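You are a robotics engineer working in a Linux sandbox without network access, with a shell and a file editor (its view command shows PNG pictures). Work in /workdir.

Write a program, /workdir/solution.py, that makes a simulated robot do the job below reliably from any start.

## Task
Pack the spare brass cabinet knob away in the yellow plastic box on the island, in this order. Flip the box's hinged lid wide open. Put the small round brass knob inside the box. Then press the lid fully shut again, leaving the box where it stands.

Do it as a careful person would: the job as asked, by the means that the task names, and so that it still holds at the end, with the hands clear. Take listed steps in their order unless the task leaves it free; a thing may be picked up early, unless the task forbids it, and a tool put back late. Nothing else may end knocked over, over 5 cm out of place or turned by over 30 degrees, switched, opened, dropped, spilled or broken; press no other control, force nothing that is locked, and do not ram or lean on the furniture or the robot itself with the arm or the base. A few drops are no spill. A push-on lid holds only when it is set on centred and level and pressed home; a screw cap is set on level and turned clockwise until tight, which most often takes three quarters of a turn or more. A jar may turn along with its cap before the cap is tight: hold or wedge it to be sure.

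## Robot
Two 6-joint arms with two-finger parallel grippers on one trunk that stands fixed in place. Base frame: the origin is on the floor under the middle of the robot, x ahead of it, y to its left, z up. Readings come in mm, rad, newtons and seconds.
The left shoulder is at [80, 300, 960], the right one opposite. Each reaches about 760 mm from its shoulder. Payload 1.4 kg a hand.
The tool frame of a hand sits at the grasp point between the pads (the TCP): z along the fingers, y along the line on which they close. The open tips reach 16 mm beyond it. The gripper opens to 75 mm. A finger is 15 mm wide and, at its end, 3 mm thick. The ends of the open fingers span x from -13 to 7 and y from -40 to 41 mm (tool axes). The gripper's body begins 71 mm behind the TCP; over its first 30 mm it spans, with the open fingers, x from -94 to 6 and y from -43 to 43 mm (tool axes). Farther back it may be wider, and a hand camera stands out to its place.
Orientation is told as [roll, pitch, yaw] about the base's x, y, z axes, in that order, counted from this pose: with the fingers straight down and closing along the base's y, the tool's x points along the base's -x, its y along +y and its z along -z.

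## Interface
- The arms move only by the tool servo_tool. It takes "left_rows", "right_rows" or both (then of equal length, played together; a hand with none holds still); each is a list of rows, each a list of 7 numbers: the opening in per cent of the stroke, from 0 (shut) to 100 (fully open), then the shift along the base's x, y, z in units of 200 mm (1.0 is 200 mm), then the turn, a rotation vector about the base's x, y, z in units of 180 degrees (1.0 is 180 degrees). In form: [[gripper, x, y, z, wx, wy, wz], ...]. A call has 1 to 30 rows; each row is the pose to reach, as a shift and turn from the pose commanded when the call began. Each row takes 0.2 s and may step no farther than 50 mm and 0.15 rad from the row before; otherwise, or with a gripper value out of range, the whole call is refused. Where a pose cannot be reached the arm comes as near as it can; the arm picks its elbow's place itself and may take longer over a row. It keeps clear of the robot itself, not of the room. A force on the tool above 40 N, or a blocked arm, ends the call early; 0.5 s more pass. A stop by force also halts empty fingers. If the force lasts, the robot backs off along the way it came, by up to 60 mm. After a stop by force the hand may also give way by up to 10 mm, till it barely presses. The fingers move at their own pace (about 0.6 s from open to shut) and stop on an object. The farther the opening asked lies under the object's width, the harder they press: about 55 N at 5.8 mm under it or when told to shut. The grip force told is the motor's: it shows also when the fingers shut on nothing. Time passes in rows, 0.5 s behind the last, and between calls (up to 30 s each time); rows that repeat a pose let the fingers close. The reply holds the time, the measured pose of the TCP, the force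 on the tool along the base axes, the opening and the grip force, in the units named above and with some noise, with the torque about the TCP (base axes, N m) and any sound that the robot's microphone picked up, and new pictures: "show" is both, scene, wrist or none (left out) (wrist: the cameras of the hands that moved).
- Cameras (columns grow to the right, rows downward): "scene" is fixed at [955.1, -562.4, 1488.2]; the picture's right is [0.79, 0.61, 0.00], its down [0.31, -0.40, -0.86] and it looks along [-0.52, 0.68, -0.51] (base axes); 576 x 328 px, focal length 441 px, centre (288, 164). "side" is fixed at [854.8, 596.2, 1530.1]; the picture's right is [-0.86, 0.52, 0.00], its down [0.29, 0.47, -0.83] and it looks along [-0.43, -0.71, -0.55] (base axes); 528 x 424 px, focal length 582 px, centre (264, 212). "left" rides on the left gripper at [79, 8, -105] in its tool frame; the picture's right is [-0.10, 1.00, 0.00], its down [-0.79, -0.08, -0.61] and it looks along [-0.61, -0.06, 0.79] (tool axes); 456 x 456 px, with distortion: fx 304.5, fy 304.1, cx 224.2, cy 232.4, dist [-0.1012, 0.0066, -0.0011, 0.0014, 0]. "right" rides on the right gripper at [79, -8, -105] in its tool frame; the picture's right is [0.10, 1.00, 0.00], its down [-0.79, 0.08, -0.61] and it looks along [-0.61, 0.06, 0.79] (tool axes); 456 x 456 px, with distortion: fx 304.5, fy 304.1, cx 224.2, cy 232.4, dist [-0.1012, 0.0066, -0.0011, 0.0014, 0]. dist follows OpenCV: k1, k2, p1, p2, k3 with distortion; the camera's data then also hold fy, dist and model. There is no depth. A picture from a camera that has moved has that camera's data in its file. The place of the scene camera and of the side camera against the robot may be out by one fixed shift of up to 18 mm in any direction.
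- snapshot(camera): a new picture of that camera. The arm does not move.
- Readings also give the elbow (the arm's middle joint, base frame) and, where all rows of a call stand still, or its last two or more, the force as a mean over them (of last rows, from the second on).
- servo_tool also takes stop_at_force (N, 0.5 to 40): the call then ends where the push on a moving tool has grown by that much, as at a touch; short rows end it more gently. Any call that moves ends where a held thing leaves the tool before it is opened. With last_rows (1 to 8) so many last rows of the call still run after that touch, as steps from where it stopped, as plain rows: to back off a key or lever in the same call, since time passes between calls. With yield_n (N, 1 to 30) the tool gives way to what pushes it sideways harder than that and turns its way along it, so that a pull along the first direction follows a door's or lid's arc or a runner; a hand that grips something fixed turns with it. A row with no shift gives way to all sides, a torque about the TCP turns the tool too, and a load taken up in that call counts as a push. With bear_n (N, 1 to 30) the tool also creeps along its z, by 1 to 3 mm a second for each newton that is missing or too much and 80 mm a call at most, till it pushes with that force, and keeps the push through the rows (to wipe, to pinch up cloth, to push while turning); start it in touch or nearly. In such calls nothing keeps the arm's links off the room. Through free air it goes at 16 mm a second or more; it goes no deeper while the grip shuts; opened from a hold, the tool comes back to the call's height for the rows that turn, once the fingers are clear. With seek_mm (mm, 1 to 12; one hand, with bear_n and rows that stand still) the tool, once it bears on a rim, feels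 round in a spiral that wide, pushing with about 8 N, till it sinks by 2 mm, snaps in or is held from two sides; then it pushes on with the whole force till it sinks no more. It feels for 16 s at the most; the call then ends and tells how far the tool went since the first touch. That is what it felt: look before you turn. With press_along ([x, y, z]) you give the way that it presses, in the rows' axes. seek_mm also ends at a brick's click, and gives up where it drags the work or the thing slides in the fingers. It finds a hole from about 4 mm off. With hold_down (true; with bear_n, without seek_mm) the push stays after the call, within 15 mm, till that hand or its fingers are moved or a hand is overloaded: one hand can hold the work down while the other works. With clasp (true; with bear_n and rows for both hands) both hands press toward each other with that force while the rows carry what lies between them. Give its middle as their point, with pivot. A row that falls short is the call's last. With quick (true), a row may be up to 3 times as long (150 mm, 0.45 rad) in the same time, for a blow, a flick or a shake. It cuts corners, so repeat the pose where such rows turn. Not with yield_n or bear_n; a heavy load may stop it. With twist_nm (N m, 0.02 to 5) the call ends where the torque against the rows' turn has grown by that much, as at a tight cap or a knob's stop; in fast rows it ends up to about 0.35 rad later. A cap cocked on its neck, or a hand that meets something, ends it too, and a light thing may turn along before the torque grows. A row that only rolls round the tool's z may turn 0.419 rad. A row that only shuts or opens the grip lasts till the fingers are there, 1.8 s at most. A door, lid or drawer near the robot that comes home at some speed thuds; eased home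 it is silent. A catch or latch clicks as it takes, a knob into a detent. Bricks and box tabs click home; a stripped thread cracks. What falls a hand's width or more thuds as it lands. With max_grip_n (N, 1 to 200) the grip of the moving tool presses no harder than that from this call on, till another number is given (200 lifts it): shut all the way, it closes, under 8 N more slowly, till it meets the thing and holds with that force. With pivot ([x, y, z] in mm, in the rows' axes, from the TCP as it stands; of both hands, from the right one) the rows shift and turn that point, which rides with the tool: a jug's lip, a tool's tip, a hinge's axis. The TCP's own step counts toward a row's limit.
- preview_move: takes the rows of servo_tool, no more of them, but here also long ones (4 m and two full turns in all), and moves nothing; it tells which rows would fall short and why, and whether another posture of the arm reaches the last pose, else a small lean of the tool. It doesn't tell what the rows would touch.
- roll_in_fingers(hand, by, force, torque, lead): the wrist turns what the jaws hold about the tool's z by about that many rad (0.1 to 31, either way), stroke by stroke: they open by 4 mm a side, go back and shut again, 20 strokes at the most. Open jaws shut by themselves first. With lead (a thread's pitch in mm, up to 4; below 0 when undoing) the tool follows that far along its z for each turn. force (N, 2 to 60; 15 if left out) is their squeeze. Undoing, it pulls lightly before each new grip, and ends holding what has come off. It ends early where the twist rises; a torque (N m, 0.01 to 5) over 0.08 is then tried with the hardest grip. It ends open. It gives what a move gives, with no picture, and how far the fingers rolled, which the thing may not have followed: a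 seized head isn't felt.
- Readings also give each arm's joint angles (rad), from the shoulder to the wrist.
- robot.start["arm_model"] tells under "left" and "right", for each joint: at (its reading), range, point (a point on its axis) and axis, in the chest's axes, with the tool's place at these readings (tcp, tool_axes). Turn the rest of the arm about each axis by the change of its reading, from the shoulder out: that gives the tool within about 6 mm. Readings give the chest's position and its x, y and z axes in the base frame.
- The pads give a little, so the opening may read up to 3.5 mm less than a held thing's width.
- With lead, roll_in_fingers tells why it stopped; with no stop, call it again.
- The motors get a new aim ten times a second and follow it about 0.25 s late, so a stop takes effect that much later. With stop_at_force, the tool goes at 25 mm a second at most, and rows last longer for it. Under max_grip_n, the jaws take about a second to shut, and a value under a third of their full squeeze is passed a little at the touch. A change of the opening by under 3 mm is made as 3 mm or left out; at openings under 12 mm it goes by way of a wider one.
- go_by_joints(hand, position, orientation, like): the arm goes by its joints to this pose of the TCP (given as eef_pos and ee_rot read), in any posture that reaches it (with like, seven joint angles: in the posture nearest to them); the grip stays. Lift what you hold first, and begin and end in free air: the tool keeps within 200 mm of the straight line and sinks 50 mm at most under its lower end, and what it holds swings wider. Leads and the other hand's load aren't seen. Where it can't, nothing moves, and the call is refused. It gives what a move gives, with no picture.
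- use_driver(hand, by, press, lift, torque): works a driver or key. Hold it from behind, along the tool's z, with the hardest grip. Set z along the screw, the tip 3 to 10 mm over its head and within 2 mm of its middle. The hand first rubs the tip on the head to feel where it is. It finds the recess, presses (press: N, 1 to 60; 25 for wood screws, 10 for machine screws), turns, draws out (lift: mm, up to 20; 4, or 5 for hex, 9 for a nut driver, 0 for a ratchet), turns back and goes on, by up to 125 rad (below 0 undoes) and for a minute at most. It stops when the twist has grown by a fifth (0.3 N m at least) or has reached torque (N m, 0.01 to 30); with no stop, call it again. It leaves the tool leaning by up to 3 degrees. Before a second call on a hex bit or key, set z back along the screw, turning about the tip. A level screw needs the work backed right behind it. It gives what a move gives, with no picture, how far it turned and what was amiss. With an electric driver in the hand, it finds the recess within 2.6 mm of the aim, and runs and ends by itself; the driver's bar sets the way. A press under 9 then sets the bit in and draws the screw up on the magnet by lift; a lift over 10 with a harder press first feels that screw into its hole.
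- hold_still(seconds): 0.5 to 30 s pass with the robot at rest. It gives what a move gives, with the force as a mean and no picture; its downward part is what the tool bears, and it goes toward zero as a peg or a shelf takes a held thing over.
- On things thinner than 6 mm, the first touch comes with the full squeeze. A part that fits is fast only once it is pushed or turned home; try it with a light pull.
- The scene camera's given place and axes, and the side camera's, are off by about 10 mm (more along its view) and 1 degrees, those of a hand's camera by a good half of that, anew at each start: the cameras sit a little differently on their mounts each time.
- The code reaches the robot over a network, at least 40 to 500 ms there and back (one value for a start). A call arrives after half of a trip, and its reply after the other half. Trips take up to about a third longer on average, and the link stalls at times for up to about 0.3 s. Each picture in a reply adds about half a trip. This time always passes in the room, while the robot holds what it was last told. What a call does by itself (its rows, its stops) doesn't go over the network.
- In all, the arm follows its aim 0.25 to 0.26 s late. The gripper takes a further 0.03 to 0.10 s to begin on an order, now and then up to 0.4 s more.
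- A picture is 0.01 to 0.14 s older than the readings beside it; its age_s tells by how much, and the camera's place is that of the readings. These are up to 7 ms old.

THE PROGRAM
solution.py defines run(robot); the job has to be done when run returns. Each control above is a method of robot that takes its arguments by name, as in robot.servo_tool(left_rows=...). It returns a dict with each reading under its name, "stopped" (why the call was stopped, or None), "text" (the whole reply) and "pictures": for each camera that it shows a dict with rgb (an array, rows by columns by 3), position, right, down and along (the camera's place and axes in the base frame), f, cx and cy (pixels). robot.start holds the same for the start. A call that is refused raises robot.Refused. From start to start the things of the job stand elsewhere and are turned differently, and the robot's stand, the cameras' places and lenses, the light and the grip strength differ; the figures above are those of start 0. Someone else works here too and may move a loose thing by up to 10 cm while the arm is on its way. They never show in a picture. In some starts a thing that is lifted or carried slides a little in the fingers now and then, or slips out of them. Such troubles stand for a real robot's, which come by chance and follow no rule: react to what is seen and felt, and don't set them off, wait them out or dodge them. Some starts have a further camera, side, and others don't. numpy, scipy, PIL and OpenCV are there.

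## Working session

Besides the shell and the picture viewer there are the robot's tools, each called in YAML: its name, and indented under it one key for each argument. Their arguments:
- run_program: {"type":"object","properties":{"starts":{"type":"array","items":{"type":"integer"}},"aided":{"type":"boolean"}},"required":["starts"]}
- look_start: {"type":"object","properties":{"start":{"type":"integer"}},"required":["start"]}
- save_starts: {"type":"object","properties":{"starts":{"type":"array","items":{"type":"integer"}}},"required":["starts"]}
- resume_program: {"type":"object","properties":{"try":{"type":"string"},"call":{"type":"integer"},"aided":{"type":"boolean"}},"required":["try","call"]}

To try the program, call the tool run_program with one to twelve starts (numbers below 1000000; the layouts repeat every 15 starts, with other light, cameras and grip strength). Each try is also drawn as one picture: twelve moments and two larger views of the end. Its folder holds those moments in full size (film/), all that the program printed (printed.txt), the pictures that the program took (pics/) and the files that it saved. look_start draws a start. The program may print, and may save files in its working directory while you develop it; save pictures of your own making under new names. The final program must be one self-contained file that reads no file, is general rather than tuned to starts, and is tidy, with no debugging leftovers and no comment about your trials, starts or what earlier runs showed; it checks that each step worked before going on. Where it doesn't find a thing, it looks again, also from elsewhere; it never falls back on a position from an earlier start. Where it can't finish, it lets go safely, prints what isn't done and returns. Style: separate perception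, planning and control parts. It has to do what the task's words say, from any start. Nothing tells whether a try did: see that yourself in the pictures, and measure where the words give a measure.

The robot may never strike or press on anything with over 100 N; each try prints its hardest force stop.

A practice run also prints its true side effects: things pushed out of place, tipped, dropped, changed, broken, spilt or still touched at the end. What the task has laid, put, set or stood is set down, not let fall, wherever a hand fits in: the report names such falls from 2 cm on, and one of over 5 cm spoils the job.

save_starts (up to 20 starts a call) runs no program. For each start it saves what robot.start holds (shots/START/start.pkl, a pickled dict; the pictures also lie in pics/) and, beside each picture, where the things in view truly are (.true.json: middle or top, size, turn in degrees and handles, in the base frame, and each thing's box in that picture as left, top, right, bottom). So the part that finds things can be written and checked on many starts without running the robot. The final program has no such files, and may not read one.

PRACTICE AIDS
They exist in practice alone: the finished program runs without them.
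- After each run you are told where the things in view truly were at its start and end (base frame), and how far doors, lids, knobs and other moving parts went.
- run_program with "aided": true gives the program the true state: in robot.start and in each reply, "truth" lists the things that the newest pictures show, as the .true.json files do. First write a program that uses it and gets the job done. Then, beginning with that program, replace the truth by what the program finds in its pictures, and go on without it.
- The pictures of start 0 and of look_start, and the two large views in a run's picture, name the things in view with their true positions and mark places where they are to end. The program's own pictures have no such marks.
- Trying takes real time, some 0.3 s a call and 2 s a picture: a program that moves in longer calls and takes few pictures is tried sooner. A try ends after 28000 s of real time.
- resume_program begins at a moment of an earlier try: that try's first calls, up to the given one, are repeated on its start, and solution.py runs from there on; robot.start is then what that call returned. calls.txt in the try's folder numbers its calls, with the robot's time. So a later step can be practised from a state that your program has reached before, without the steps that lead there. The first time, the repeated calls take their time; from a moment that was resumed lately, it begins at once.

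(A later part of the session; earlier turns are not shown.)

```bash
cd /workdir; cat dev/per.py
```

```text
import cv2
import numpy as np
from scipy.ndimage import gaussian_filter, map_coordinates
from scipy.spatial.transform import Rotation as Rot


def unit(v):
    return v / np.maximum(np.linalg.norm(v, axis=-1, keepdims=True), 1e-12)


def turn(rotvec):
    return Rot.from_rotvec(rotvec).as_matrix()


class Pose:
    """A rigid placement: points map as R @ x + p."""

    def __init__(self, R=np.eye(3), p=(0, 0, 0)):
        self.R, self.p = np.array(R, float), np.array(p, float)

    def __matmul__(self, other):
        if isinstance(other, Pose):
            return Pose(self.R @ other.R, self.R @ other.p + self.p)
        return np.asarray(other, float) @ self.R.T + self.p

    def inv(self):
        return Pose(self.R.T, -self.R.T @ self.p)

    def shifted(self, d):
        return Pose(self.R, self.p + d)


# Box frame: origin under the middle, x toward the lip, y along the hinge, z up.
HALF_DEPTH, HALF_LENGTH, CORNER, SEAM_Z = 69.0, 105.0, 25.3, 44.6
HINGE = np.array([-71.0, 0.0, 44.0])
BASE_PROFILE = [(0, 12), (2, 6.7), (6, 5.1), (43.5, 0)]
LID_PROFILE = [(45.5, 0), (68, 2.6), (70.8, 5), (72.6, 8), (74, 12), (75.1, 18)]


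def ring(z, inset, n=9):
    r = max(CORNER - 0.15 * inset, 2)
    t = np.linspace(0, np.pi / 2, n)
    return np.vstack([np.c_[sx * (HALF_DEPTH - inset - r) + r * np.cos(t + k * np.pi / 2),
                            sy * (HALF_LENGTH - inset - r) + r * np.sin(t + k * np.pi / 2), np.full(n, z)]
                      for k, (sx, sy) in enumerate([(1, 1), (-1, 1), (-1, -1), (1, -1)])])


def resample(loop, step):
    """Evenly spaced points on a closed polygon, and the polygon's direction at each."""
    loop = np.vstack([loop, loop[:1]])
    s = np.r_[0, np.cumsum(np.linalg.norm(np.diff(loop, axis=0), axis=1))]
    t = np.arange(0, s[-1], step)
    k = np.searchsorted(s, t, side="right") - 1
    d = unit(loop[k + 1] - loop[k])
    return loop[k] + d * (t - s[k])[:, None], d


BASE = np.vstack([ring(*level) for level in BASE_PROFILE])
LID = np.vstack([ring(*level) for level in LID_PROFILE])
SEAM, SEAM_DIR = resample(ring(SEAM_Z, 0, 13), 3.5)


def lid_pose(angle):
    R = turn([0, -angle, 0])
    return Pose(R, HINGE - R @ HINGE)


class Picture:
    """A picture with its lens, its place and the colour maps that the finders use."""

    def __init__(self, data):
        self.rgb = np.asarray(data["rgb"])
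        axes = np.array([data["right"], data["down"], data["along"]], float).T
        self.place = Pose(Rot.from_matrix(axes).as_matrix(), data["position"])
        self.f = np.array([data["f"], data.get("fy", data["f"])], float)
        self.centre = np.array([data["cx"], data["cy"]], float) - 0.5
        self.dist = np.array(data.get("dist", np.zeros(5)), float)
        self.size = np.array(self.rgb.shape[1::-1])
        self.colour = cv2.GaussianBlur(self.rgb.astype(np.float32), (0, 0), 0.6)
        r, g, b = np.moveaxis(cv2.GaussianBlur(self.colour, (0, 0), 0.6) + 6, -1, 0)
        self.yellow = (g - b - 1.5 * np.maximum(r - g, 0) - 2 * np.maximum(g - r, 0)) / np.maximum(r, g)
        self.chroma = np.stack([np.log(r / g), np.log(b / g), np.log(g)], -1)
        self.light = np.log(self.colour[..., :2].mean(-1) + 8)
        self.hidden = np.zeros(self.rgb.shape[:2], np.uint8)

    def pixels(self, points):
        """Pixels of points given in the camera's frame."""
        u = np.clip(points[..., :2] / np.maximum(points[..., 2:], 5), -20, 20)
        k1, k2, p1, p2 = self.dist[:4]
        x, y = u[..., 0], u[..., 1]
        r2 = np.minimum(x * x + y * y, 2.5)
        d = np.stack([2 * p1 * x * y + p2 * (r2 + 2 * x * x), p1 * (r2 + 2 * y * y) + 2 * p2 * x * y], -1)
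        return (u * (1 + k1 * r2 + k2 * r2 * r2)[..., None] + d) * self.f + self.centre

    def rays(self, pixels):
        """Directions, with unit depth in the camera's frame, of pixels."""
        pixels = np.asarray(pixels, float)
        u = np.concatenate([(pixels - self.centre) / self.f, np.ones(pixels.shape[:-1] + (1,))], -1)
        for _ in range(6):
            u[..., :2] += (pixels - self.pixels(u * 100)) / self.f
        return u

    def sample(self, image, pixels):
        """Values of a map at pixels; NaN outside the picture and behind the gripper."""
        if image.ndim == 3:
            return np.stack([self.sample(image[..., k], pixels) for k in range(image.shape[2])], -1)
        at = [pixels[..., 1], pixels[..., 0]]
        values = map_coordinates(image, at, order=1, cval=np.nan)
        return np.where(map_coordinates(self.hidden, at, order=0) > 0, np.nan, values)

    def fill(self, *outlines):
        mask = np.zeros(self.rgb.shape[:2], np.uint8)
        for outline in outlines:
            cv2.fillPoly(mask, [np.round(outline).astype(np.int32)], 1)
        return mask


def grow(mask, px):
    kernel = cv2.getStructuringElement(cv2.MORPH_ELLIPSE, (2 * abs(int(px)) + 1,) * 2)
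    return (cv2.dilate if px > 0 else cv2.erode)(mask.astype(np.uint8), kernel) > 0


def likeness(pic, inside, outside):
    """For each pixel, the chance that its colour is one of those inside rather than outside."""
    shape = (32, 32, 8)
    cell = (pic.chroma - [-0.3, -2.4, 2.0]) / [1.0, 2.8, 3.7] * shape
    cell = np.clip(cell, 0, np.array(shape) - 1)
    index = np.ravel_multi_index(np.moveaxis(np.round(cell).astype(int), -1, 0), shape)
    a, b = (gaussian_filter(np.bincount(index[m], minlength=np.prod(shape)).reshape(shape) / max(m.sum(), 1), 0.9)
            for m in (inside, outside))
    return map_coordinates((a + 1e-7) / (a + b + 3e-7), np.moveaxis(cell, -1, 0), order=1)


def outline(pic, seen, body, spacing=4):
    """Points and directions, in the body's frame, along the outline of a convex body."""
    X = seen @ body
    body, X = body[X[:, 2] > 8], X[X[:, 2] > 8]
    if len(X) < 4:
        return np.zeros((0, 3)), np.zeros((0, 3))
    hull = cv2.convexHull((1000 * X[:, :2] / X[:, 2:]).astype(np.float32), returnPoints=False)[:, 0]
    return resample(body[hull], spacing * max(np.median(X[:, 2]), 80) / pic.f[0])


def search_lines(pic, X, D, reach):
    """Pixel lines across the edges through points X with directions D (camera frame)."""
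    p = pic.pixels(X)
    t = unit(pic.pixels(X + 0.5 * D) - p)
    normal = np.c_[t[:, 1], -t[:, 0]]
    steps = np.arange(-reach - 4, reach + 4.01, 0.5)
    return p[:, None] + normal[:, None] * steps[None, :, None], normal


def find_borders(pic, chance, X, D, reach):
    """Where the box's colour ends on each search line: pixels, and which lines have such a place."""
    lines, normal = search_lines(pic, X, D, reach)
    c = pic.sample(chance, lines)
    total = np.pad(np.cumsum(np.nan_to_num(c, nan=0.5), 1), ((0, 0), (1, 0)))
    step = (total[:, 8:-9] - total[:, :-17] - total[:, 17:] + total[:, 9:-8]) / 8
    at = (step - 0.2 * np.abs(np.linspace(-1, 1, step.shape[1]))).argmax(1)
    row = np.arange(len(X))
    near = pic.sample(pic.colour, lines[row[:, None], at[:, None] + np.arange(17)])
    inner, outer = near[:, 1:4].mean(1), near[:, -4:-1].mean(1)
    d = (inner - outer)[:, None]
    share = np.clip(((near[:, 2:-2] - outer[:, None]) * d).sum(2) / ((d * d).sum(2) + 1e-6), 0, 1)
    found = lines[row, at + 8] + normal * (0.5 * share.sum(1) - 3.25)[:, None]
    return found, (step[row, at] > 0.5) & np.isfinite(found).all(1), np.isfinite(c[:, c.shape[1] // 2])


def find_dark_line(pic, chance, X, D, reach):
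    """Where a thin dark line on the box crosses each search line."""
    lines, normal = search_lines(pic, X, D, reach)
    light, c = pic.sample(pic.light, lines), pic.sample(chance, lines)
    depth = np.minimum(light[:, 2:-14], light[:, 14:-2]) - light[:, 8:-8]
    depth = np.nan_to_num(depth * (np.minimum(c[:, :-16], c[:, 16:]) > 0.4))
    at = (depth * (1 - 0.4 * np.abs(np.linspace(-1, 1, depth.shape[1])))).argmax(1)
    row = np.arange(len(X))
    a, b, c = (light[row, at + k] for k in (7, 8, 9))
    found = lines[row, at + 8] + normal * np.clip(0.25 * (a - c) / np.maximum(a + c - 2 * b, 1e-6), -0.5, 0.5)[:, None]
    return found, (depth[row, at] > 0.05) & np.isfinite(found).all(1)


class Fit:
    def __init__(self, pose, angle, support, count, spread):
        self.pose, self.angle, self.support, self.count, self.spread = pose, angle, support, count, spread


def box_edges(pic, seen, angle, reach):
    """Matches the box's outline and seam with the picture: model points, directions, on-lid flags and rays."""
    shut = abs(angle) < 0.01
    parts = [(Pose(), np.vstack([BASE, LID]))] if shut else [(Pose(), BASE), (lid_pose(angle), LID)]
    rims = [outline(pic, seen @ place, body) for place, body in parts]
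    masks = [pic.fill(pic.pixels(seen @ place @ rim[0])) if len(rim[0]) else pic.fill() for (place, _), rim in zip(parts, rims)]
    whole, free = np.maximum.reduce(masks), pic.hidden == 0
    inside = grow(whole, -min(reach, 6) - 1) & (pic.yellow > (0.1 if reach > 6 else 0.0)) & free
    outside = grow(whole, reach + 40) & ~grow(whole, min(reach, 8) + 1) & (pic.yellow < 0.16) & free
    if inside.sum() < 30:
        return None
    chance = likeness(pic, inside, outside)
    matches, tried = [], 0
    for k, ((place, _), (P, D)) in enumerate(zip(parts, rims)):
        if not shut and len(P):
            keep = pic.sample(grow(masks[1 - k], 3).astype(float), pic.pixels(seen @ place @ P)) == 0
            P, D = P[keep], D[keep]
        if len(P):
            found, good, visible = find_borders(pic, chance, seen @ place @ P, D @ (seen @ place).R.T, reach)
            matches.append((P[good], D[good], np.full(good.sum(), k == 1), found[good]))
            tried += visible.sum()
    if shut and np.linalg.norm(seen.p) / pic.f[0] < 1.5:
        X = seen @ SEAM
        facing = -(unit(X) * (np.cross(SEAM_DIR, [0, 0, 1]) @ seen.R.T)).sum(1) > 0.25
        if facing.any():
            found, good = find_dark_line(pic, chance, X[facing], SEAM_DIR[facing] @ seen.R.T, reach)
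            good &= np.abs(SEAM[facing, 1]) > 40
            matches.append((SEAM[facing][good], SEAM_DIR[facing][good], np.zeros(good.sum(), bool), found[good]))
            tried += good.sum()
    if not matches:
        return None
    P, D, on_lid, found = (np.concatenate(part) for part in zip(*matches))
    return P, D, on_lid, pic.rays(found), tried


def fit_box(pic, guess, angle=0.0, shift=15.0, tilt=0.05, yaw=0.1, swing=0.0, reaches=(30, 18, 10, 6, 4, 3)):
    """Refines the box's pose (and, with swing, the lid's angle). shift, tilt, yaw, swing: how unsure the guess is."""
    sigma = np.array([shift, shift, shift, tilt, tilt, yaw, max(swing, 1e-6)])
    x, start, fit = np.zeros(7), pic.place.inv() @ guess, None

    def seen(x):
        return start @ Pose(turn(x[3:6]), x[:3])

    def misses(x):
        lid = lid_pose(angle + x[6])
        X = seen(x) @ np.where(on_lid[:, None], lid @ P, P)
        plane = np.cross(X, np.where(on_lid[:, None], D @ lid.R.T, D) @ seen(x).R.T)
        return pic.f[0] * (plane * rays).sum(1) / np.linalg.norm(plane[:, :2], axis=1)

    for reach in reaches:
        edges = box_edges(pic, seen(x), angle + x[6], reach)
        if edges is None or len(edges[0]) < 12:
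            return None
        P, D, on_lid, rays, tried = edges
        for scale in np.array([1, 0.6, 0.4, 0.25, 0.2]) * reach:
            r = misses(x)
            J = np.stack([(misses(x + 1e-3 * d) - r) / 1e-3 for d in np.diag(sigma)], 1)
            w = 0.5 / (1 + (r / scale) ** 2) ** 2 / max(scale, 0.8) ** 2
            H = J.T @ (J * w[:, None]) + np.eye(7)
            x -= sigma * np.linalg.solve(H, J.T @ (w * r) + x / sigma)
        count = int((np.abs(misses(x)) < 1.2).sum())
        fit = Fit(pic.place @ seen(x), angle + x[6], count / max(tried, 1), count, sigma * np.sqrt(np.diag(np.linalg.inv(H))))
    return fit


# Tool frame: the outline of a finger as (x, distance from its pad, z).
FINGER_EDGE = np.array([(6.5, 21.9, -45), (6.5, 9, -14.3), (6.5, 3, 16), (6.5, 1.1, 16), (-6.2, 0.1, 16), (-48, 1.9, -35)])


def mount(side):
    """The hand camera's nominal place in the tool frame; side is +1 on the left hand, -1 on the right."""
    axes = np.array([[-0.097 * side, 0.995, 0], [-0.787, -0.077 * side, -0.612], [-0.609, -0.059 * side, 0.791]])
    return Pose(Rot.from_matrix(axes.T).as_matrix(), [79, 7.7 * side, -105])


def finger_edges(width):
    """Points and directions along the outlines of both fingers, in the tool frame."""
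    P, D = resample(FINGER_EDGE, 1.0)
    n = int(np.linalg.norm(np.diff(FINGER_EDGE, axis=0), axis=1).sum())
    P, D = P[:n] + [0, width / 2, 0], D[:n]
    return np.vstack([P, P * [1, -1, 1]]), np.vstack([D, D * [1, -1, 1]])


def find_mount(pics, side, width):
    """The camera's true place in the tool frame, from the outline of the fingers in its pictures."""
    pic, (P, D), nominal = pics[0], finger_edges(width), mount(side)
    gx, gy = (np.concatenate([cv2.Sobel(np.log(p.colour + 12), cv2.CV_32F, *d) / 8 for p in pics], -1) for d in ((1, 0), (0, 1)))
    X, D = nominal.inv() @ P, D @ nominal.R
    normal = search_lines(pic, X, D, 0)[1]
    sector = np.round(np.arctan2(normal[:, 1], normal[:, 0]) % np.pi / (np.pi / 12)).astype(int) % 12
    edge = np.stack([np.minimum(np.abs(gx * np.cos(a) + gy * np.sin(a)), 0.2).mean(-1) for a in np.arange(12) * np.pi / 12])

    def strength(maps, x):
        px = pic.pixels(X[None] + x[:, None, :3] + np.cross(x[:, None, 3:] / 300, X[None]))
        return map_coordinates(maps, [np.broadcast_to(sector, px.shape[:2]), px[..., 1], px[..., 0]], order=1).mean(1)

    best = np.zeros(6)
    for span, n, blur in ((18, 25, 1.5), (2.4, 9, 0.7), (0.6, 7, 0.5)):
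        grid = np.stack(np.meshgrid(*[np.linspace(-span, span, n)] * 3), -1).reshape(-1, 3)
        maps = gaussian_filter(edge, (0, blur, blur))
        for trial in (np.c_[grid, 0 * grid], np.linspace(-8, 8, 33)[:, None] * np.eye(6)[5]):
            best = (best + trial)[strength(maps, best + trial).argmax()]
    return nominal @ Pose(turn(best[3:] / 300), best[:3]).inv(), strength(edge, best[None])[0] / edge.mean()


def gripper_mask(pic, camera, width):
    """The part of a hand camera's picture that its own gripper covers."""
    finger = FINGER_EDGE[:-1].tolist() + [(-48, 0, -35), (-94, 0, -62), (6.5, 0, -75), (6.5, 26, -75), (6.5, 26, -52)]
    finger = np.array(finger) + [0, width / 2, 0]
    mask = pic.fill(*(pic.pixels(camera.inv() @ (finger * [1, s, 1])) for s in (1, -1)))
    mask[int(pic.pixels(camera.inv() @ np.array([6.5, 0, -58]))[1]) - 15:] = 1
    return grow(mask, 4).astype(np.uint8)
```

```bash
cd /workdir; cat dev/ctl.py
```

```text
JOINTS = [0, 1, 3, 4, 5, 6]
DOWN = np.diag([-1.0, 1.0, -1.0])
FRICTION = np.array([5, 11, 11, 8, 8, 4]) * 1e-3
STIFFNESS = np.array([80, 80, 80, 10, 10, 10.0])


def spin(axis, angle):
    K = np.array([[0, -axis[2], axis[1]], [axis[2], 0, -axis[0]], [-axis[1], axis[0], 0]])
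    return np.eye(3) + np.sin(angle) * K + (1 - np.cos(angle)) * K @ K


def rotvec(R):
    return Rot.from_matrix(R).as_rotvec()


def aim(heading, tilt, roll=0.0):
    """Tool axes that lean by tilt from straight down toward heading, rolled about the fingers (degrees)."""
    return Rot.from_euler("ZY", [heading, -tilt], degrees=True).as_matrix() @ DOWN @ turn([0, 0, np.radians(roll)])


class Arm:
    """Kinematics of one arm."""

    def __init__(self, start, name):
        model, chest = start["arm_model"][name], np.array(start["chest position"])
        self.home, self.limits = np.array(model["at"])[JOINTS], np.array(model["range"])[JOINTS]
        self.points, self.axes = np.array(model["point"])[JOINTS] + chest, unit(np.array(model["axis"])[JOINTS])
        self.tool = Pose(Rot.from_matrix(np.array(model["tool_axes"]).T).as_matrix(), model["tcp"] + chest)

    def chain(self, q):
        """The tool's pose, and a point on each joint's axis and its direction."""
        R, t, points, axes = np.eye(3), np.zeros(3), [], []
        for point, axis, angle in zip(self.points, self.axes, q - self.home):
            points.append(R @ point + t)
            axes.append(R @ axis)
            R = R @ spin(axis, angle)
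            t = points[-1] - R @ point
        return Pose(R, t) @ self.tool, np.array(points), np.array(axes)

    def forward(self, q):
        return self.chain(q)[0]

    def solve(self, goal, q=None, margin=0.03, rounds=40):
        """Joint angles nearest to a pose, and by how much they miss it (mm, a radian counting as 200)."""
        q = self.home if q is None else q
        low, high = self.limits[:, 0] + margin, self.limits[:, 1] - margin
        for _ in range(rounds):
            pose, points, axes = self.chain(q)
            error = np.r_[goal.p - pose.p, 200 * rotvec(goal.R @ pose.R.T)]
            if np.linalg.norm(error) < 0.05:
                break
            J = np.vstack([np.cross(axes, pose.p - points).T, 200 * axes.T])
            for _ in range(2):
                dq = np.linalg.solve(J.T @ J + 50 * np.eye(6), J.T @ error)
                J = J * ~(((q <= low) & (dq < 0)) | ((q >= high) & (dq > 0)))
            q = np.clip(q + dq * min(1, 0.4 / (np.abs(dq).max() + 1e-9)), low, high)
        return q, np.linalg.norm(error)


def between(a, b, step, angle=0.1):
    """Poses on the straight way from a to b, without a."""
    w = rotvec(b.R @ a.R.T)
    n = int(max(1, np.ceil(np.linalg.norm(b.p - a.p) / step), np.ceil(np.linalg.norm(w) / angle)))
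    return [Pose(turn(w * k / n) @ a.R, a.p + (b.p - a.p) * k / n) for k in range(1, n + 1)]


class Hand:
    """Moves one arm, leading each joint by what its friction holds back."""

    def __init__(self, robot, name):
        self.robot, self.name, self.side = robot, name, 1 if name == "left" else -1
        self.arm, self.camera = Arm(robot.start, name), mount(self.side)
        self.read(robot.start)
        self.command, self.goal, self.lead, self.opening = self.pose, self.q, np.zeros(6), 75.0

    def read(self, reply):
        self.reply = reply
        self.q = np.array(reply[self.name + "_joint angles"])[JOINTS]
        self.pose = Pose(Rot.from_euler("xyz", reply[self.name + "_ee_rot"]).as_matrix() @ DOWN, reply[self.name + "_eef_pos"])
        self.width = reply[self.name + "_gripper_width"]

    def send(self, poses, openings, **options):
        """Plays poses as they are. False where the robot stopped early."""
        steps = []
        for pose, opening in zip(poses, openings):
            steps += [(p, opening) for p in between(steps[-1][0] if steps else self.command, pose, 45, 0.14)]
        for first in range(0, len(steps), 30):
            part = steps[first:first + 30]
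            rows = [[float(np.clip(opening / 0.75, 0, 100)), *((pose.p - self.command.p) / 200).tolist(),
                     *(rotvec(pose.R @ self.command.R.T) / np.pi).tolist()] for pose, opening in part]
            self.read(self.robot.servo_tool(**{self.name + "_rows": rows}, **options))
            self.command, self.opening = part[-1]
            if self.reply["stopped"]:
                self.command, self.goal, self.lead = self.pose, self.q, np.zeros(6)
                return False
        return True

    def follow(self, path, opening=None, **options):
        """Runs through a list of joint angles."""
        poses = []
        for q in path:
            self.lead = np.clip(self.lead + 6 * (q - self.goal), -FRICTION, FRICTION)
            self.goal = q
            poses.append(self.arm.forward(np.clip(q + self.lead, *(self.arm.limits + [0.005, -0.005]).T)))
        return self.send(poses, np.broadcast_to(self.opening if opening is None else opening, len(poses)), **options)

    def track(self, poses, **options):
        path = [self.goal]
        for pose in poses:
            path.append(self.arm.solve(pose, path[-1])[0])
        return self.follow(path[1:], **options)

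    def line(self, pose, step=15, **options):
        return self.track(between(self.arm.forward(self.goal), pose, step, step / 200), **options)

    def swing(self, q, **options):
        """Goes to q on a straight line in the joints, easing in and out."""
        a, b = self.arm.forward(self.goal), self.arm.forward(q)
        n = int(max(np.linalg.norm(b.p - a.p) / 28, np.abs(q - self.goal).max() / 0.085)) + 2
        return self.follow([self.goal + (q - self.goal) * (1 - np.cos(np.pi * k / n)) / 2 for k in range(1, n + 1)], **options)

    def settle(self, pose, within=1.0, tries=3):
        """Trims the command in free air until the reading is at pose."""
        for _ in range(tries):
            if np.linalg.norm(pose.p - self.pose.p) < within and np.linalg.norm(rotvec(pose.R @ self.pose.R.T)) < 0.012:
                break
            self.goal = self.arm.solve(pose, self.q)[0]
            miss, held = self.goal - self.q, self.arm.solve(self.command, self.q, 0)[0] - self.q
            self.lead = np.where((np.abs(miss) > 0.0015) & (held * np.sign(miss) < 0.7 * FRICTION), 0.9 * FRICTION * np.sign(miss), held)
            target = self.arm.forward(self.goal + self.lead)
            poses = between(self.command, target, max(np.linalg.norm(target.p - self.command.p) / 2.9, 1))
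            self.send(poses, [self.opening] * len(poses))

    def grip(self, opening, **options):
        return self.send([self.command] * 2, [opening] * 2, **options)

    def look(self):
        """A picture from this hand's camera, placed by the calibrated mount."""
        reply = self.robot.snapshot(camera=self.name)
        pic = Picture(reply["pictures"][self.name])
        pic.place, pic.hidden = self.pose @ self.camera, gripper_mask(pic, self.camera, self.width)
        return pic


FINGER = [(16, -6.5, 3), (8, -14, 4.5), (0, -22, 6), (-14, -38, 9), (-35, -60, 17), (-52, -94, 25)]


def hand_shape(side, width):
    """The hand as balls in the tool frame: centres and radii."""
    balls = [(x, s * (width / 2 + y), z, 0) for z, back, thick in FINGER
             for x in np.linspace(back, 6.5, 2 + int((6 - back) // 25)) for y in (0, thick) for s in (1, -1)]
    balls += [(x, y, z, 0) for x in np.linspace(-94, 6, 5) for y in (-43, -20, 0, 20, 43) for z in (-86, -62)]
    balls += [(-44, 0, z, 31) for z in (-100, -125, -150, -175)]
    balls += [(77, 8 * side, -115, 17)] + [(x, 8 * side, -120, 6) for x in (10, 30, 50)]
    balls = np.array(balls, float)
    return balls[:, :3], balls[:, 3]


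def shell_distance(P, low, high):
    """Distance of points from the part of the shut box between two heights."""
    d = np.abs(P[..., :2]) - [HALF_DEPTH - CORNER, HALF_LENGTH - CORNER]
    out = np.linalg.norm(np.maximum(d, 0), axis=-1) + np.minimum(d.max(-1), 0) - CORNER + 0.125 * np.abs(np.clip(P[..., 2], low, high) - SEAM_Z)
    up = np.abs(P[..., 2] - (low + high) / 2) - (high - low) / 2
    return np.hypot(np.maximum(out, 0), np.maximum(up, 0)) + np.minimum(np.maximum(out, up), 0)


def push_lead(hand, q, force, point):
    """How far the joints must be sent beyond q for a tool point to push with this force."""
    pose, points, axes = hand.arm.chain(q)
    return np.cross(axes, pose @ point - points) @ force / 1000 / STIFFNESS


def together(plans, **options):
    """Plays lists of poses, of equal length, on several hands at once: {hand: (poses, openings)}."""
    n = len(next(iter(plans.values()))[0])
    for first in range(0, n, 30):
        rows = {}
        for hand, (poses, openings) in plans.items():
            openings = np.broadcast_to(openings, n)
            rows[hand.name + "_rows"] = [[float(np.clip(o / 0.75, 0, 100)), *((p.p - hand.command.p) / 200).tolist(),
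                                          *(rotvec(p.R @ hand.command.R.T) / np.pi).tolist()] for p, o in zip(poses[first:first + 30], openings[first:first + 30])]
            hand.command, hand.opening = poses[first:first + 30][-1], openings[first:first + 30][-1]
        reply = hand.robot.servo_tool(**rows, **options)
        for hand in plans:
            hand.read(reply)
        if reply["stopped"]:
            for hand in plans:
                hand.command, hand.goal, hand.lead = hand.pose, hand.q, np.zeros(6)
            return False
    return True
```

```bash
cd /workdir; cat dev/xl.py; cat dev/e23.py
```

```text
import pickle
np.set_printoptions(suppress=True,precision=1,linewidth=200)
def things(r):
    t=r.get('truth') or []
    if isinstance(t,dict): t=t['things']
    return {x['name']:x for x in t}
def tbox(r):
    b=things(r)['lunch box'];return Pose(turn([0,0,np.radians(b['yaw']-90)]),b['centre'][:2]+[890.])
def tr(r):
    T=things(r);o=''
    if 'lunch box' in T: b=T['lunch box'];o+=f" box {b['centre']} {b['yaw']} tilt {b['tilt']}"
    if 'lunch box lid' in T: o+=f" lid {T['lunch box lid']['now']}"
    return o
def extra(r): return [ln[:200] for ln in r['text'].split('\n') if not ln.startswith(('left_','right_','chest','t:','left joints','right joints'))]
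def pry_R(tilt,psi,lean,s):
    """box frame; psi heading off the inward normal; closing line leans outward by lean (deg); s=+1: tool y up"""
    t,p=np.radians([tilt,psi]);z=np.array([-np.sin(t)*np.cos(p),np.sin(t)*np.sin(p),-np.cos(t)])
    e1=unit(np.cross(z,[0,0,1]));e2=np.cross(e1,z);ro=np.radians(np.arange(-85,85,0.25));d=np.cos(ro)[:,None]*e2+np.sin(ro)[:,None]*e1
    k=np.argmin(np.abs(np.degrees(np.arctan2(d[:,0],d[:,2]))-lean)+0.2*np.abs(ro));d=d[k]
    return np.array([np.cross(s*d,z),s*d,z]).T
def tips(T,w):
    """innermost corner of lower and upper fingertip, outer faces"""
    s=np.sign(T.R[2,1]);o=[]
    for y in (-s*(w/2+3),s*(w/2+3)):
        P=T@np.array([[6.5,y,16],[-6.5,y,16]]);o.append(P[P[:,0].argmin()])
    return np.array(o)
class X:
    def __init__(s,robot,name):
        s.H=Hand(robot,name);s.box=tbox(robot.start);s.angle=0;s.n=0;s.first=True
    def begin(s):
        H=s.H;H.line(Pose(aim(0,20),H.pose.p+[-20,0,130]),step=30)
        pic=Picture(H.robot.snapshot(camera=H.name)['pictures'][H.name]);H.camera,q=find_mount([pic],H.side,H.width);print('mount',(mount(H.side).inv()@H.camera).p,q)
    def see(s,tag='',**k):
        H=s.H;pic=H.look();F=fit_box(pic,s.box,s.angle,**k) if s.first else fit_box(pic,s.box,s.angle,reaches=(20,10,6,4,3),**k);s.first=False;s.n+=1
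        if F is None: print(s.n,tag,'NO FIT',tr(H.reply));return
        s.box=F.pose;s.angle=F.angle;T=s.box.inv()@H.pose;d=T.R[:,1]*np.sign(T.R[2,1])
        print(s.n,tag,'w',H.width,'tips',*tips(T,H.width),'lean %.1f'%np.degrees(np.arctan2(d[0],d[2])),'sup %.2f'%F.support,F.count,'sd',F.spread[:3],'ang %.1f'%np.degrees(F.angle),'err',s.box.R.T@(H.pose.p-H.arm.forward(H.goal).p),'g',H.reply[H.name+'_finger_force'],tr(H.reply),H.reply['stopped'] or '',*extra(H.reply))
    def at(s,R,w,upper=None,lower=None):
        t=tips(Pose(R),w)
        return s.box@Pose(R,np.array(upper)-t[1] if upper is not None else np.array(lower)-t[0])
LIP=np.array([75.,46.5])
def wall(z): return 69-0.136*(43.5-z)
def roll_pry(sig,eps,pitch,w,yb=15,gap=1.0):
    """pose in box frame with B touching the lip; returns pose, A, B (tool points)"""
    e,p=np.radians([eps,pitch]);d=unit(np.array([0.136*np.sin(e)+gap/(w+6),sig*np.cos(e),np.sin(e)]))
    nn=unit(np.array([1,0,0])-d*d[0]);up=np.cross(nn,d)*sig;z=-np.cos(p)*nn-np.sin(p)*up;xx=-np.sin(p)*nn+np.cos(p)*up
    y=np.cross(z,xx);s=np.sign(y@d);R=np.array([xx,y,z]).T
    A=np.array([6.5,-s*(w/2+1.5),16]);B=np.array([6.5,s*(w/2+1.5),16])
    e1=R@np.array([0,0.19*s,-1]);slope=e1[2]/e1[0];zb=42
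    for _ in range(4):
        za=zb+(R@(A-B))[2];xb=wall(za)-(R@(A-B))[0];zb=LIP[1]-slope*(LIP[0]-xb)-1.5*np.sin(e)
    return Pose(R,np.array([xb,-sig*yb,zb])-R@B),A,B,np.degrees(np.arctan(slope))
def margin(arm,q): return np.min(np.minimum(q-arm.limits[:,0],arm.limits[:,1]-q))
def backstop(y,target,N=20):
    B=y.H;P,r=hand_shape(B.side,0);best=None
    for hd in range(-60,61,10):
      for tt in range(25,85,5):
        for ro in range(-180,180,30):
            Rb=aim(hd,tt,ro);W=P@Rb.T;k=np.where(P[:,2]==16)[0];k=k[W[k,0].argmax()];T=Pose(Rb,np.array(target)-W[k]);W=T@P
            if (W[:,2]-r).min()<25 or (shell_distance(W,0,75)-r)[P[:,2]<-10].min()<8: continue
            q,e=B.arm.solve(y.box@T,rounds=15)
            if e>1: continue
            q2=q+push_lead(B,q,y.box.R@[N,0,-0.3*N],P[k]);m=min(margin(B.arm,q),margin(B.arm,q2))
            sc=min(m,0.25)-0.3*np.abs(q2-q).max()+0.1*Rb[2,0]
            if best is None or sc>best[0]: best=(sc,hd,tt,ro,T,P[k])
    print(best[:4]);return best[4:]
def topstop(y,target,F,other=None):
    B=y.H;P,r=hand_shape(B.side,0);best=None
    for hd in range(-180,180,15):
      for tt in range(5,76,5):
        for ro in range(-180,180,45):
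            Rb=aim(hd,tt,ro);W=P@Rb.T;k=np.where(P[:,2]==16)[0];k=k[W[k,2].argmin()];T=Pose(Rb,np.array(target)-W[k]);W=T@P
            if (W[:,2]-r).min()<35 or (shell_distance(W,0,75)-r)[P[:,2]<-10].min()<8: continue
            if other is not None and (np.linalg.norm(W[:,None]-other[0][None],axis=2)-r[:,None]-other[1]).min()<35: continue
            if (y.box.R@Rb)[0,2]<-0.3: continue
            q,e=B.arm.solve(y.box@T,rounds=12)
            if e>1: continue
            q2=q+push_lead(B,q,y.box.R@F,P[k]);m=min(margin(B.arm,q),margin(B.arm,q2))
            sc=min(m,0.15)-0.3*np.linalg.norm(q2-q)
            if best is None or sc>best[0]: best=(sc,hd,tt,ro,T,P[k])
    print(best[:4]);return best[4:]
def wrench(H,pt):
    qc=H.arm.solve(H.command,H.q,0)[0];pose,P,A=H.arm.chain(H.q);J=np.vstack([np.cross(A,pose@pt-P).T/1000,A.T])
    tau=STIFFNESS*(qc-H.q);w=1/(STIFFNESS*FRICTION)
    return np.linalg.lstsq(J[:3].T*w[:,None],tau*w,rcond=None)[0]
def lowtip(R,w,side):
    pts,r=hand_shape(side,w);k=np.where(pts[:,2]==16)[0];W=pts@R.T;return pts[k[W[k,2].argmin()]]
def glide(H,g,n=2,**k):
    ps=between(H.command,g,12,0.05)+[g]*n;H.send(ps,[H.opening]*len(ps),**k)
def lidwall(z): return 69-0.115*(z-45.5)
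class Load:
    """feed-forward loads on hands in contact: contacts {hand:(q,[points],R_box)}"""
    def __init__(s,c): s.c=c;s.F={h:np.zeros((len(v[1]),3)) for h,v in c.items()}
    def pose(s,h,F):
        q,pts,R=s.c[h];return h.arm.forward(q+sum(push_lead(h,q,R@f,p) for f,p in zip(F,pts)))
    def to(s,new,rate=1.0,opening={},**k):
        new={h:np.array(new.get(h,s.F[h]),float).reshape(-1,3) for h in s.c};n=int(max(np.abs(new[h]-s.F[h]).max() for h in s.c)/rate)+1
        pl={h:([s.pose(h,s.F[h]+(new[h]-s.F[h])*(i+1)/n) for i in range(n)],np.linspace(h.opening,opening.get(h,h.opening),n+1)[1:]) for h in s.c};s.F=new
        ok=together(pl,**k)
        if not ok: print('STOP',next(iter(s.c)).reply['stopped'])
        return ok
def lead(h): return round(np.linalg.norm(h.command.p-h.pose.p))
class Push:
    """a hand in contact: nominal pose + force at a tool point (world)"""
    def __init__(s,H,pt): s.H,s.pt,s.q,s.F,s.fl=H,np.array(pt,float),H.goal.copy(),np.zeros(3),np.zeros(6)
    def plan(s,poses,forces):
        o=[]
        for T,F in zip(poses,forces):
            if T is not None:
                q=s.H.arm.solve(T,s.q)[0];s.fl=np.clip(s.fl+6*(q-s.q),-FRICTION,FRICTION);s.q=q
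            s.F=F;o.append(s.H.arm.forward(s.q+s.fl+push_lead(s.H,s.q,F,s.pt)))
        s.H.goal=s.q;return o
def act(items,n=None,**k):
    """items: {Push:(poses or None, force or None)}"""
    if n is None: n=max(max(len(p) if p else 1,1 if F is None else int(np.abs(F-u.F).max()/1.0)+1) for u,(p,F) in items.items())
    pl={}
    for u,(p,F) in items.items():
        p=list(p or []);p+=[None]*(n-len(p));pl[u.H]=(u.plan(p,np.linspace(u.F,u.F if F is None else F,n+1)[1:]),u.H.opening)
    ok=together(pl,**k)
    if not ok: print('STOP',next(iter(pl)).reply['stopped'])
    return ok
def about(T,c,w): R=turn(w);return Pose(R@T.R,c+R@(T.p-c))
def pry2(side,w,pitch=45,ya=47,za=44.5,drop=12,gap=1.5):
    """A at y=side*ya in the seam, B toward the middle and lower by drop; +x side up"""
    p=np.radians(pitch);R0=np.array([[-np.sin(p),0,np.cos(p)],[0,0,0],[-np.cos(p),0,-np.sin(p)]]);R0[1]=np.cross(R0[2],R0[0]);R0=R0.T
    s=np.sign(R0[1,1])*side;A=np.array([6.5,s*(w/2+1.5),16]);B=A*[1,-1,1]
    R=turn([side*np.arcsin(drop/(w+3)),0,0])@turn([0,0,side*gap/(w+3)])@R0
    return Pose(R,np.array([69,side*ya,za])-R@A),A,B
def run(robot,w=27):
    b0=tbox(robot.start);near='left' if b0.R[1,0]>0 else 'right'
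    x=X(robot,near);H=x.H;x.begin();y=X(robot,'right' if near=='left' else 'left');B=y.H;y.begin()
    c=[]
    for side in (1,-1):
        T,A,Bp=pry2(side,w,za=48,ya=48,drop=9,gap=2.3);r=[H.arm.solve(x.box@about(T,T@A,[-side*f,0,0])) for f in (0,0.5)];c.append((min(margin(H.arm,q)-e for q,e in r),side))
    side=max(c)[1];T,A,Bp=pry2(side,w,za=48,ya=48,drop=9,gap=2.3);print(c)
    pb=np.array([-6.5,0,16])
    for tt in (50,55,60,65,70):
        Rb=aim(0,tt);Tb=Pose(Rb,np.array([-lidwall(57),side*33,57])-Rb@pb);q,e=B.arm.solve(y.box@Tb)
        if e<0.5 and B.arm.solve(y.box@Tb.shifted([15,0,10]))[1]<0.5: break
    print('back',tt,e,q)
    H.swing(H.arm.solve(x.box@T.shifted([70,-30*side,70]))[0],opening=w);x.see('far')
    H.line(x.box@T.shifted([45,-20*side,25]));x.see('near',tilt=0.02,yaw=0.02)
    B.swing(B.arm.solve(y.box@Tb.shifted([-70,0,50]))[0],opening=70);y.see('bfar')
    B.line(y.box@Tb.shifted([-35,0,15]));y.see('bnear')
    g=y.box@Tb.shifted([-8,0,0]);B.line(g,step=6);B.settle(g)
    g=x.box@T.shifted([12,0,0]);H.line(g,step=6);H.settle(g);keep=x.box;kb=y.box
    B.line(kb@Tb,step=2);H.line(keep@T,step=2)
    a,b=Push(H,A),Push(B,pb)
    def show(tag):
        Tm=keep.inv()@H.pose;p=Tm@A;print(tag,'A',p,'B',Tm@Bp,'back',kb.inv()@B.pose@pb,'F',keep.R.T@wrench(H,A),'M',keep.R.T@H.reply[near+'_wrist_torque']*10,'Fb',kb.R.T@wrench(B,pb),lead(H),lead(B),tr(H.reply),*extra(H.reply));return p
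    show('touch');la=lb=0
    for N in (5,9,13,17,17):
        act({a:(None,keep.R@[-N,la,-0.5-0.15*N]),b:(None,kb.R@[N-0.5,lb,-0.4*N])},show='wrist' if N==17 else 'none');p0=show(f'N{N}')
        la=-0.25*(p0[1]-(T@A)[1]);lb=-0.25*((kb.inv()@B.pose@pb)[1]-(Tb@pb)[1])
    yaw=rotvec(b0.R.T@tbox(H.reply).R)[2]-np.arctan2(*((keep.inv()@H.pose).R@(Bp-A)*-side)[[0,1]])*-1+np.arctan2(*(T.R@(Bp-A)*-side)[[0,1]])*-1
    print('yaw fix',np.degrees(yaw));T=about(T,T@A,[0,0,yaw]);ph=0
    for k in range(16):
        act({a:([keep@about(T,T@A,[-side*(ph+d),0,0]).shifted([0,0,-min(3,(ph+d)*10)]) for d in (.022,.045)],None)},show='wrist');ph+=.045;p=show(f'tw {np.degrees(ph):.0f}')
        if things(H.reply)['lunch box lid']['now']>4 or things(H.reply)['lunch box']['tilt']>3 or np.linalg.norm(p-p0)>12: break
    act({a:(None,np.zeros(3)),b:(None,np.zeros(3))},show='both');show('unload')
    B.line(B.pose.shifted(kb.R@[-30,0,30]));H.line(H.pose.shifted(keep.R@[30,0,5]),show='both',step=4);show('end')
```

```bash
cd /workdir; cat shots/4/pics/000_scene.true.json; ls shots/4/pics; cat runs/026_start4/printed.txt | tail -40; ls runs/026_start4 runs/026_start4/pics
```

```text
{"time_s": 0.0, "things": [{"name": "lunch box lid", "centre": [440.0, -27.0, 957.0], "handles": [[453.0, 41.0, 940.0]], "moves": "turns", "axis": [0.98, -0.18, 0.0], "pivot": [427.0, -100.0, 934.0], "now": -0.0, "shut_open": [0.0, 105.0], "box": [216, 221, 323, 280]}, {"name": "brass cabinet knob", "centre": [570.0, -206.0, 903.0], "size": [32.0, 32.0, 26.0], "yaw": 2.0, "tilt": 0, "foot_top_z": [890.0, 916.0], "box": [188, 219, 202, 234]}, {"name": "lunch box", "centre": [440.0, -30.0, 911.0], "size": [210.0, 138.0, 43.0], "yaw": 170.0, "tilt": 0, "foot_top_z": [890.0, 933.0], "box": [216, 269, 322, 294]}, {"name":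 "shelf edge with loose banding", "centre": [710.0, 350.0, 899.0], "size": [260.0, 100.0, 19.0], "yaw": 90.0, "tilt": 0, "foot_top_z": [890.0, 909.0]}, {"name": "undrilled drawer front", "centre": [740.0, -320.0, 899.0], "size": [330.0, 150.0, 19.0], "yaw": 88.0, "tilt": 0, "foot_top_z": [890.0, 909.0], "box": [77, 171, 152, 265]}]}000_left.json
000_left.png
000_left.true.json
000_right.json
000_right.png
000_right.true.json
000_scene.json
000_scene.png
000_scene.true.json
000_side.json
000_side.png
000_side.true.json
mount [ 2.3  2.8 11.7] 6.838488775634972
mount [ 7.6 -6.7 -6.3] 5.937405024052169
[(np.float64(0.27518870094260783), 1), (np.float64(-9.380354910745472), -1)]
back 50 0.019057720608247355 [ 0.3  0.1  2.   0.6  0.8 -0.9]
1 far w 27.6 tips [140.3  -6.1 107. ] [135.7  26.5 113.6] lean -34.6 sup 1.00 200 sd [0.2 0.2 0.2] ang 0.0 err [0.  1.7 1.2] g 0.1  box [440.0, -30.0, 911.0] 170.0 tilt 0 lid -0.0 
2 near w 27.6 tips [117.    0.1  65. ] [114.2  32.   75. ] lean -15.8 sup 0.97 190 sd [0.2 0.3 0.4] ang 0.0 err [0.4 1.4 3. ] g 0.0  box [440.0, -30.0, 911.0] 170.0 tilt 0 lid -0.0 
1 bfar w 69.9 tips [-144.8   70.2  102. ] [-143.6   -5.7  104.2] lean 27.7 sup 0.60 124 sd [0.5 0.4 0.5] ang 0.0 err [ 1.4 -0.8 -0.8] g 0.0  box [440.0, -30.0, 911.0] 170.0 tilt 0 lid -0.0 
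2 bnear w 69.9 tips [-112.2   -3.8   59.1] [-113.9   72.1   60.2] lean -56.6 sup 0.81 131 sd [0.5 0.2 0.7] ang 0.0 err [-0.2  1.1 -3.1] g 0.2  box [440.0, -30.0, 911.0] 170.0 tilt 0 lid -0.0 
touch A [69.1 48.4 45.1] B [71.4 19.9 36.1] back [-67.7  31.9  56.1] F [-1.1 -0.3  0.2] M [ 0.2 -0.7 -0.4] Fb [ 1.2 -0.1 -1.6] 6 4  box [440.0, -30.0, 912.0] 169.0 tilt 0 lid -0.0
N5 A [68.  49.3 46.2] B [70.1 20.7 37.1] back [-66.5  32.6  57.1] F [-4.4 -0.3 -0.8] M [ 0.  -0.2 -0.7] Fb [ 4.   0.2 -1.8] 11 10  box [440.0, -30.0, 912.0] 169.0 tilt 0 lid -0.0
N9 A [66.9 48.4 46.3] B [69.  19.8 37.4] back [-66.6  37.   52.7] F [-8.1 -0.4 -1.4] M [ 0.3 -0.5 -1. ] Fb [ 6.8  0.2 -2. ] 20 21  box [440.0, -30.0, 912.0] 169.0 tilt 0 lid -0.0
N13 A [65.9 48.2 46.7] B [68.  19.6 37.8] back [-66.5  36.   50.9] F [-11.5   0.2  -1.7] M [-0.1  0.  -1.9] Fb [10.4 -0.5 -2.9] 30 31  box [440.0, -30.0, 912.0] 169.0 tilt 0 lid -0.0
N17 A [65.3 48.5 47.1] B [67.3 20.  38.1] back [-66.1  36.2  50.7] F [-15.1   0.1  -2.2] M [-0.5  0.1 -1.7] Fb [13.9 -0.2 -4.1] 39 41  box [440.0, -30.0, 912.0] 169.0 tilt 0 lid -0.0
N17 A [65.2 48.3 47.2] B [67.3 19.7 38.2] back [-66.1  36.2  50.6] F [-15.1   0.1  -2.2] M [-0.  -0.3 -2.3] Fb [13.9 -0.2 -4.1] 39 41  box [440.0, -30.0, 912.0] 169.0 tilt 0 lid -0.0
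yaw fix -0.5831468278894023
tw 3 A [65.  47.4 46.5] B [66.8 18.4 38.9] back [-66.1  36.2  50.6] F [-16.    0.2  -3.2] M [ 0.6  1.  -2.3] Fb [13.9 -0.2 -4.1] 42 41  box [440.0, -30.0, 912.0] 169.0 tilt 0 lid -0.0
tw 5 A [65.  47.7 46.2] B [66.8 18.4 40.1] back [-66.1  36.2  50.6] F [-15.9   0.7  -3.2] M [ 0.1  1.  -2.2] Fb [13.9 -0.2 -4.1] 42 41  box [440.0, -30.0, 912.0] 169.0 tilt 0 lid -0.0
tw 8 A [65.2 49.5 46. ] B [66.8 19.9 41. ] back [-66.1  36.2  50.6] F [-16.5  -0.1  -3.7] M [ 1.1  0.3 -1.7] Fb [13.9 -0.2 -4.1] 41 41  box [440.0, -30.0, 912.0] 169.0 tilt 0 lid -0.0
tw 10 A [65.3 48.5 45.1] B [67.  18.8 41.3] back [-66.1  36.2  50.6] F [-16.3  -0.3  -3.5] M [ 0.5  0.9 -2.2] Fb [13.9 -0.2 -4.1] 42 41  box [440.0, -30.0, 912.0] 169.0 tilt 0 lid -0.0
tw 13 A [65.4 48.4 44.1] B [67.2 18.6 41.6] back [-66.1  36.2  50.6] F [-16.3  -0.   -3.4] M [ 0.5  1.4 -2.8] Fb [13.9 -0.2 -4.1] 43 41  box [440.0, -30.0, 912.0] 169.0 tilt 0 lid -0.0
tw 15 A [64.8 48.7 42.7] B [66.8 18.9 41. ] back [-66.1  36.2  50.6] F [-16.    0.3  -3.3] M [ 2.5  1.3 -2. ] Fb [13.9 -0.2 -4.1] 43 41  box [440.0, -30.0, 912.0] 169.0 tilt 0 lid 0.1
tw 18 A [65.  49.  42.9] B [67.5 19.1 42.1] back [-66.1  36.2  50.6] F [-15.5   1.5  -3.5] M [ 3.8  1.7 -1.8] Fb [13.9 -0.2 -4.1] 43 41  box [439.0, -30.0, 912.0] 169.0 tilt 0 lid 0.2
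tw 21 A [64.9 48.5 42.7] B [67.4 18.6 43. ] back [-66.1  36.2  50.6] F [-15.6   1.3  -3.7] M [ 3.4  0.7 -0.3] Fb [13.9 -0.2 -4.1] 44 41  box [439.0, -30.0, 912.0] 169.0 tilt 0 lid 0.7
tw 23 A [63.8 48.5 44.3] B [65.8 18.7 47.1] back [-66.1  36.2  50.6] F [-15.    1.   -3.1] M [ 0.7 -2.2 -0. ] Fb [13.9 -0.2 -4.1] 43 41  box [439.0, -30.0, 912.0] 169.0 tilt 0 lid 2.9
tw 26 A [63.5 48.5 44.3] B [65.4 18.9 48.4] back [-66.1  36.2  50.6] F [-14.9   0.9  -3.1] M [0.4 0.2 0.4] Fb [13.9 -0.2 -4.1] 43 41  box [439.0, -30.0, 912.0] 169.0 tilt 0 lid 3.6
tw 28 A [63.1 48.6 44.4] B [65.1 19.1 49.9] back [-66.1  36.2  50.6] F [-14.9   1.2  -3.4] M [ 0.4 -0.4  0.1] Fb [13.9 -0.2 -4.1] 43 41  box [439.0, -30.0, 912.0] 169.0 tilt 0 lid 4.4
unload A [66.5 48.2 44.2] B [68.4 18.9 50.1] back [-70.5  34.9  48.7] F [ 0.9  0.7 -0.2] M [0.  0.6 0.3] Fb [-0.8  0.3  2. ] 3 9  box [437.0, -30.0, 912.0] 169.0 tilt 0 lid 4.8
end A [97.  48.2 50.1] B [98.9 18.9 56.1] back [-101.    33.9   79.2] F [1.3 0.5 1.1] M [-0.2 -1.   0.8] Fb [-1.7  0.5  2.4] 4 7  box [437.0, -31.0, 912.0] 169.0 tilt 0 lid 2.6
runs/026_start4:
calls.txt
film
film.png
pics
printed.txt
solution.py

runs/026_start4/pics:
000_left.json
000_left.png
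000_right.json
000_right.png
000_scene.json
000_scene.png
000_side.json
000_side.png
002_left.json
002_left.png
004_right.json
004_right.png
007_left.json
007_left.png
009_left.json
009_left.png
012_right.json
012_right.png
014_right.json
014_right.png
031_left.json
031_left.png
031_right.json
031_right.png
033_left.json
033_left.png
033_right.json
033_right.png
034_left.json
034_left.png
035_left.json
035_left.png
036_left.json
036_left.png
037_left.json
037_left.png
038_left.json
038_left.png
040_left.json
040_left.png
041_left.json
041_left.png
042_left.json
042_left.png
043_left.json
043_left.png
044_left.json
044_left.png
046_left.json
046_left.png
047_left.json
047_left.png
047_right.json
047_right.png
047_scene.json
047_scene.png
049_left.json
049_left.png
049_scene.json
049_scene.png
```

View /workdir/start0/pics/000_scene.png

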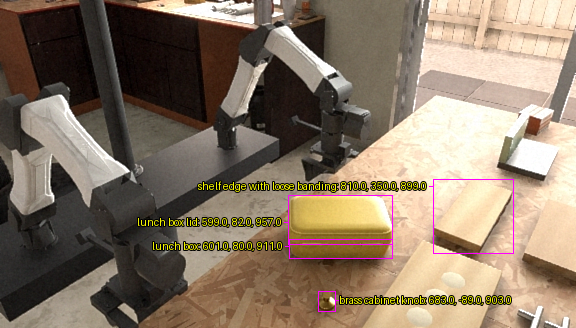

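View /workdir/runs/026_start4/film.png

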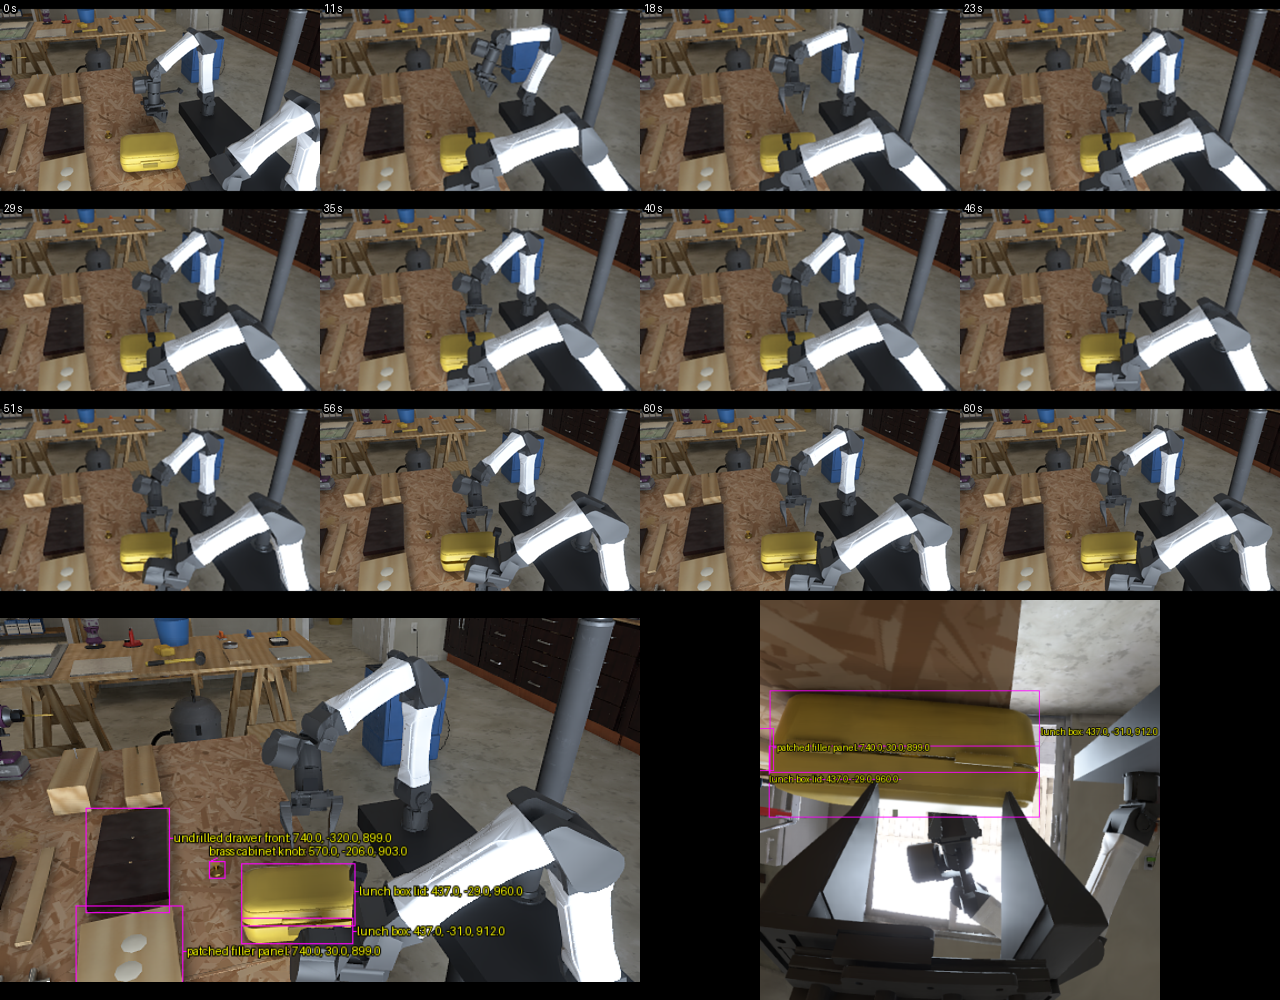

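```bash
cd /workdir; cat dev/mont.py; python dev/mont.py dev/m.png 3 456 runs/026_start4/pics/007_left.png runs/026_start4/pics/009_left.png runs/026_start4/pics/031_left.png runs/026_start4/pics/046_left.png runs/026_start4/pics/049_left.png runs/026_start4/pics/014_right.png; ls -la dev/m.png
```

```text
import sys,cv2,numpy as np
def mont(files,out,cols=3,w=None):
    ims=[cv2.imread(f) if isinstance(f,str) else f for f in files]
    if w: ims=[cv2.resize(i,(w,int(i.shape[0]*w/i.shape[1])),interpolation=cv2.INTER_AREA if w<i.shape[1] else cv2.INTER_CUBIC) for i in ims]
    H=max(i.shape[0] for i in ims);W=max(i.shape[1] for i in ims)
    rows=(len(ims)+cols-1)//cols
    M=np.zeros((rows*H,cols*W,3),np.uint8)
    for k,i in enumerate(ims):
        M[k//cols*H:k//cols*H+i.shape[0],k%cols*W:k%cols*W+i.shape[1]]=i
    cv2.imwrite(out,M)
if __name__=='__main__':
    mont(sys.argv[4:],sys.argv[1],int(sys.argv[2]),int(sys.argv[3]) or None)
-rw-r--r-- 1 agent agent 1530870 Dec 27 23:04 dev/m.png
```

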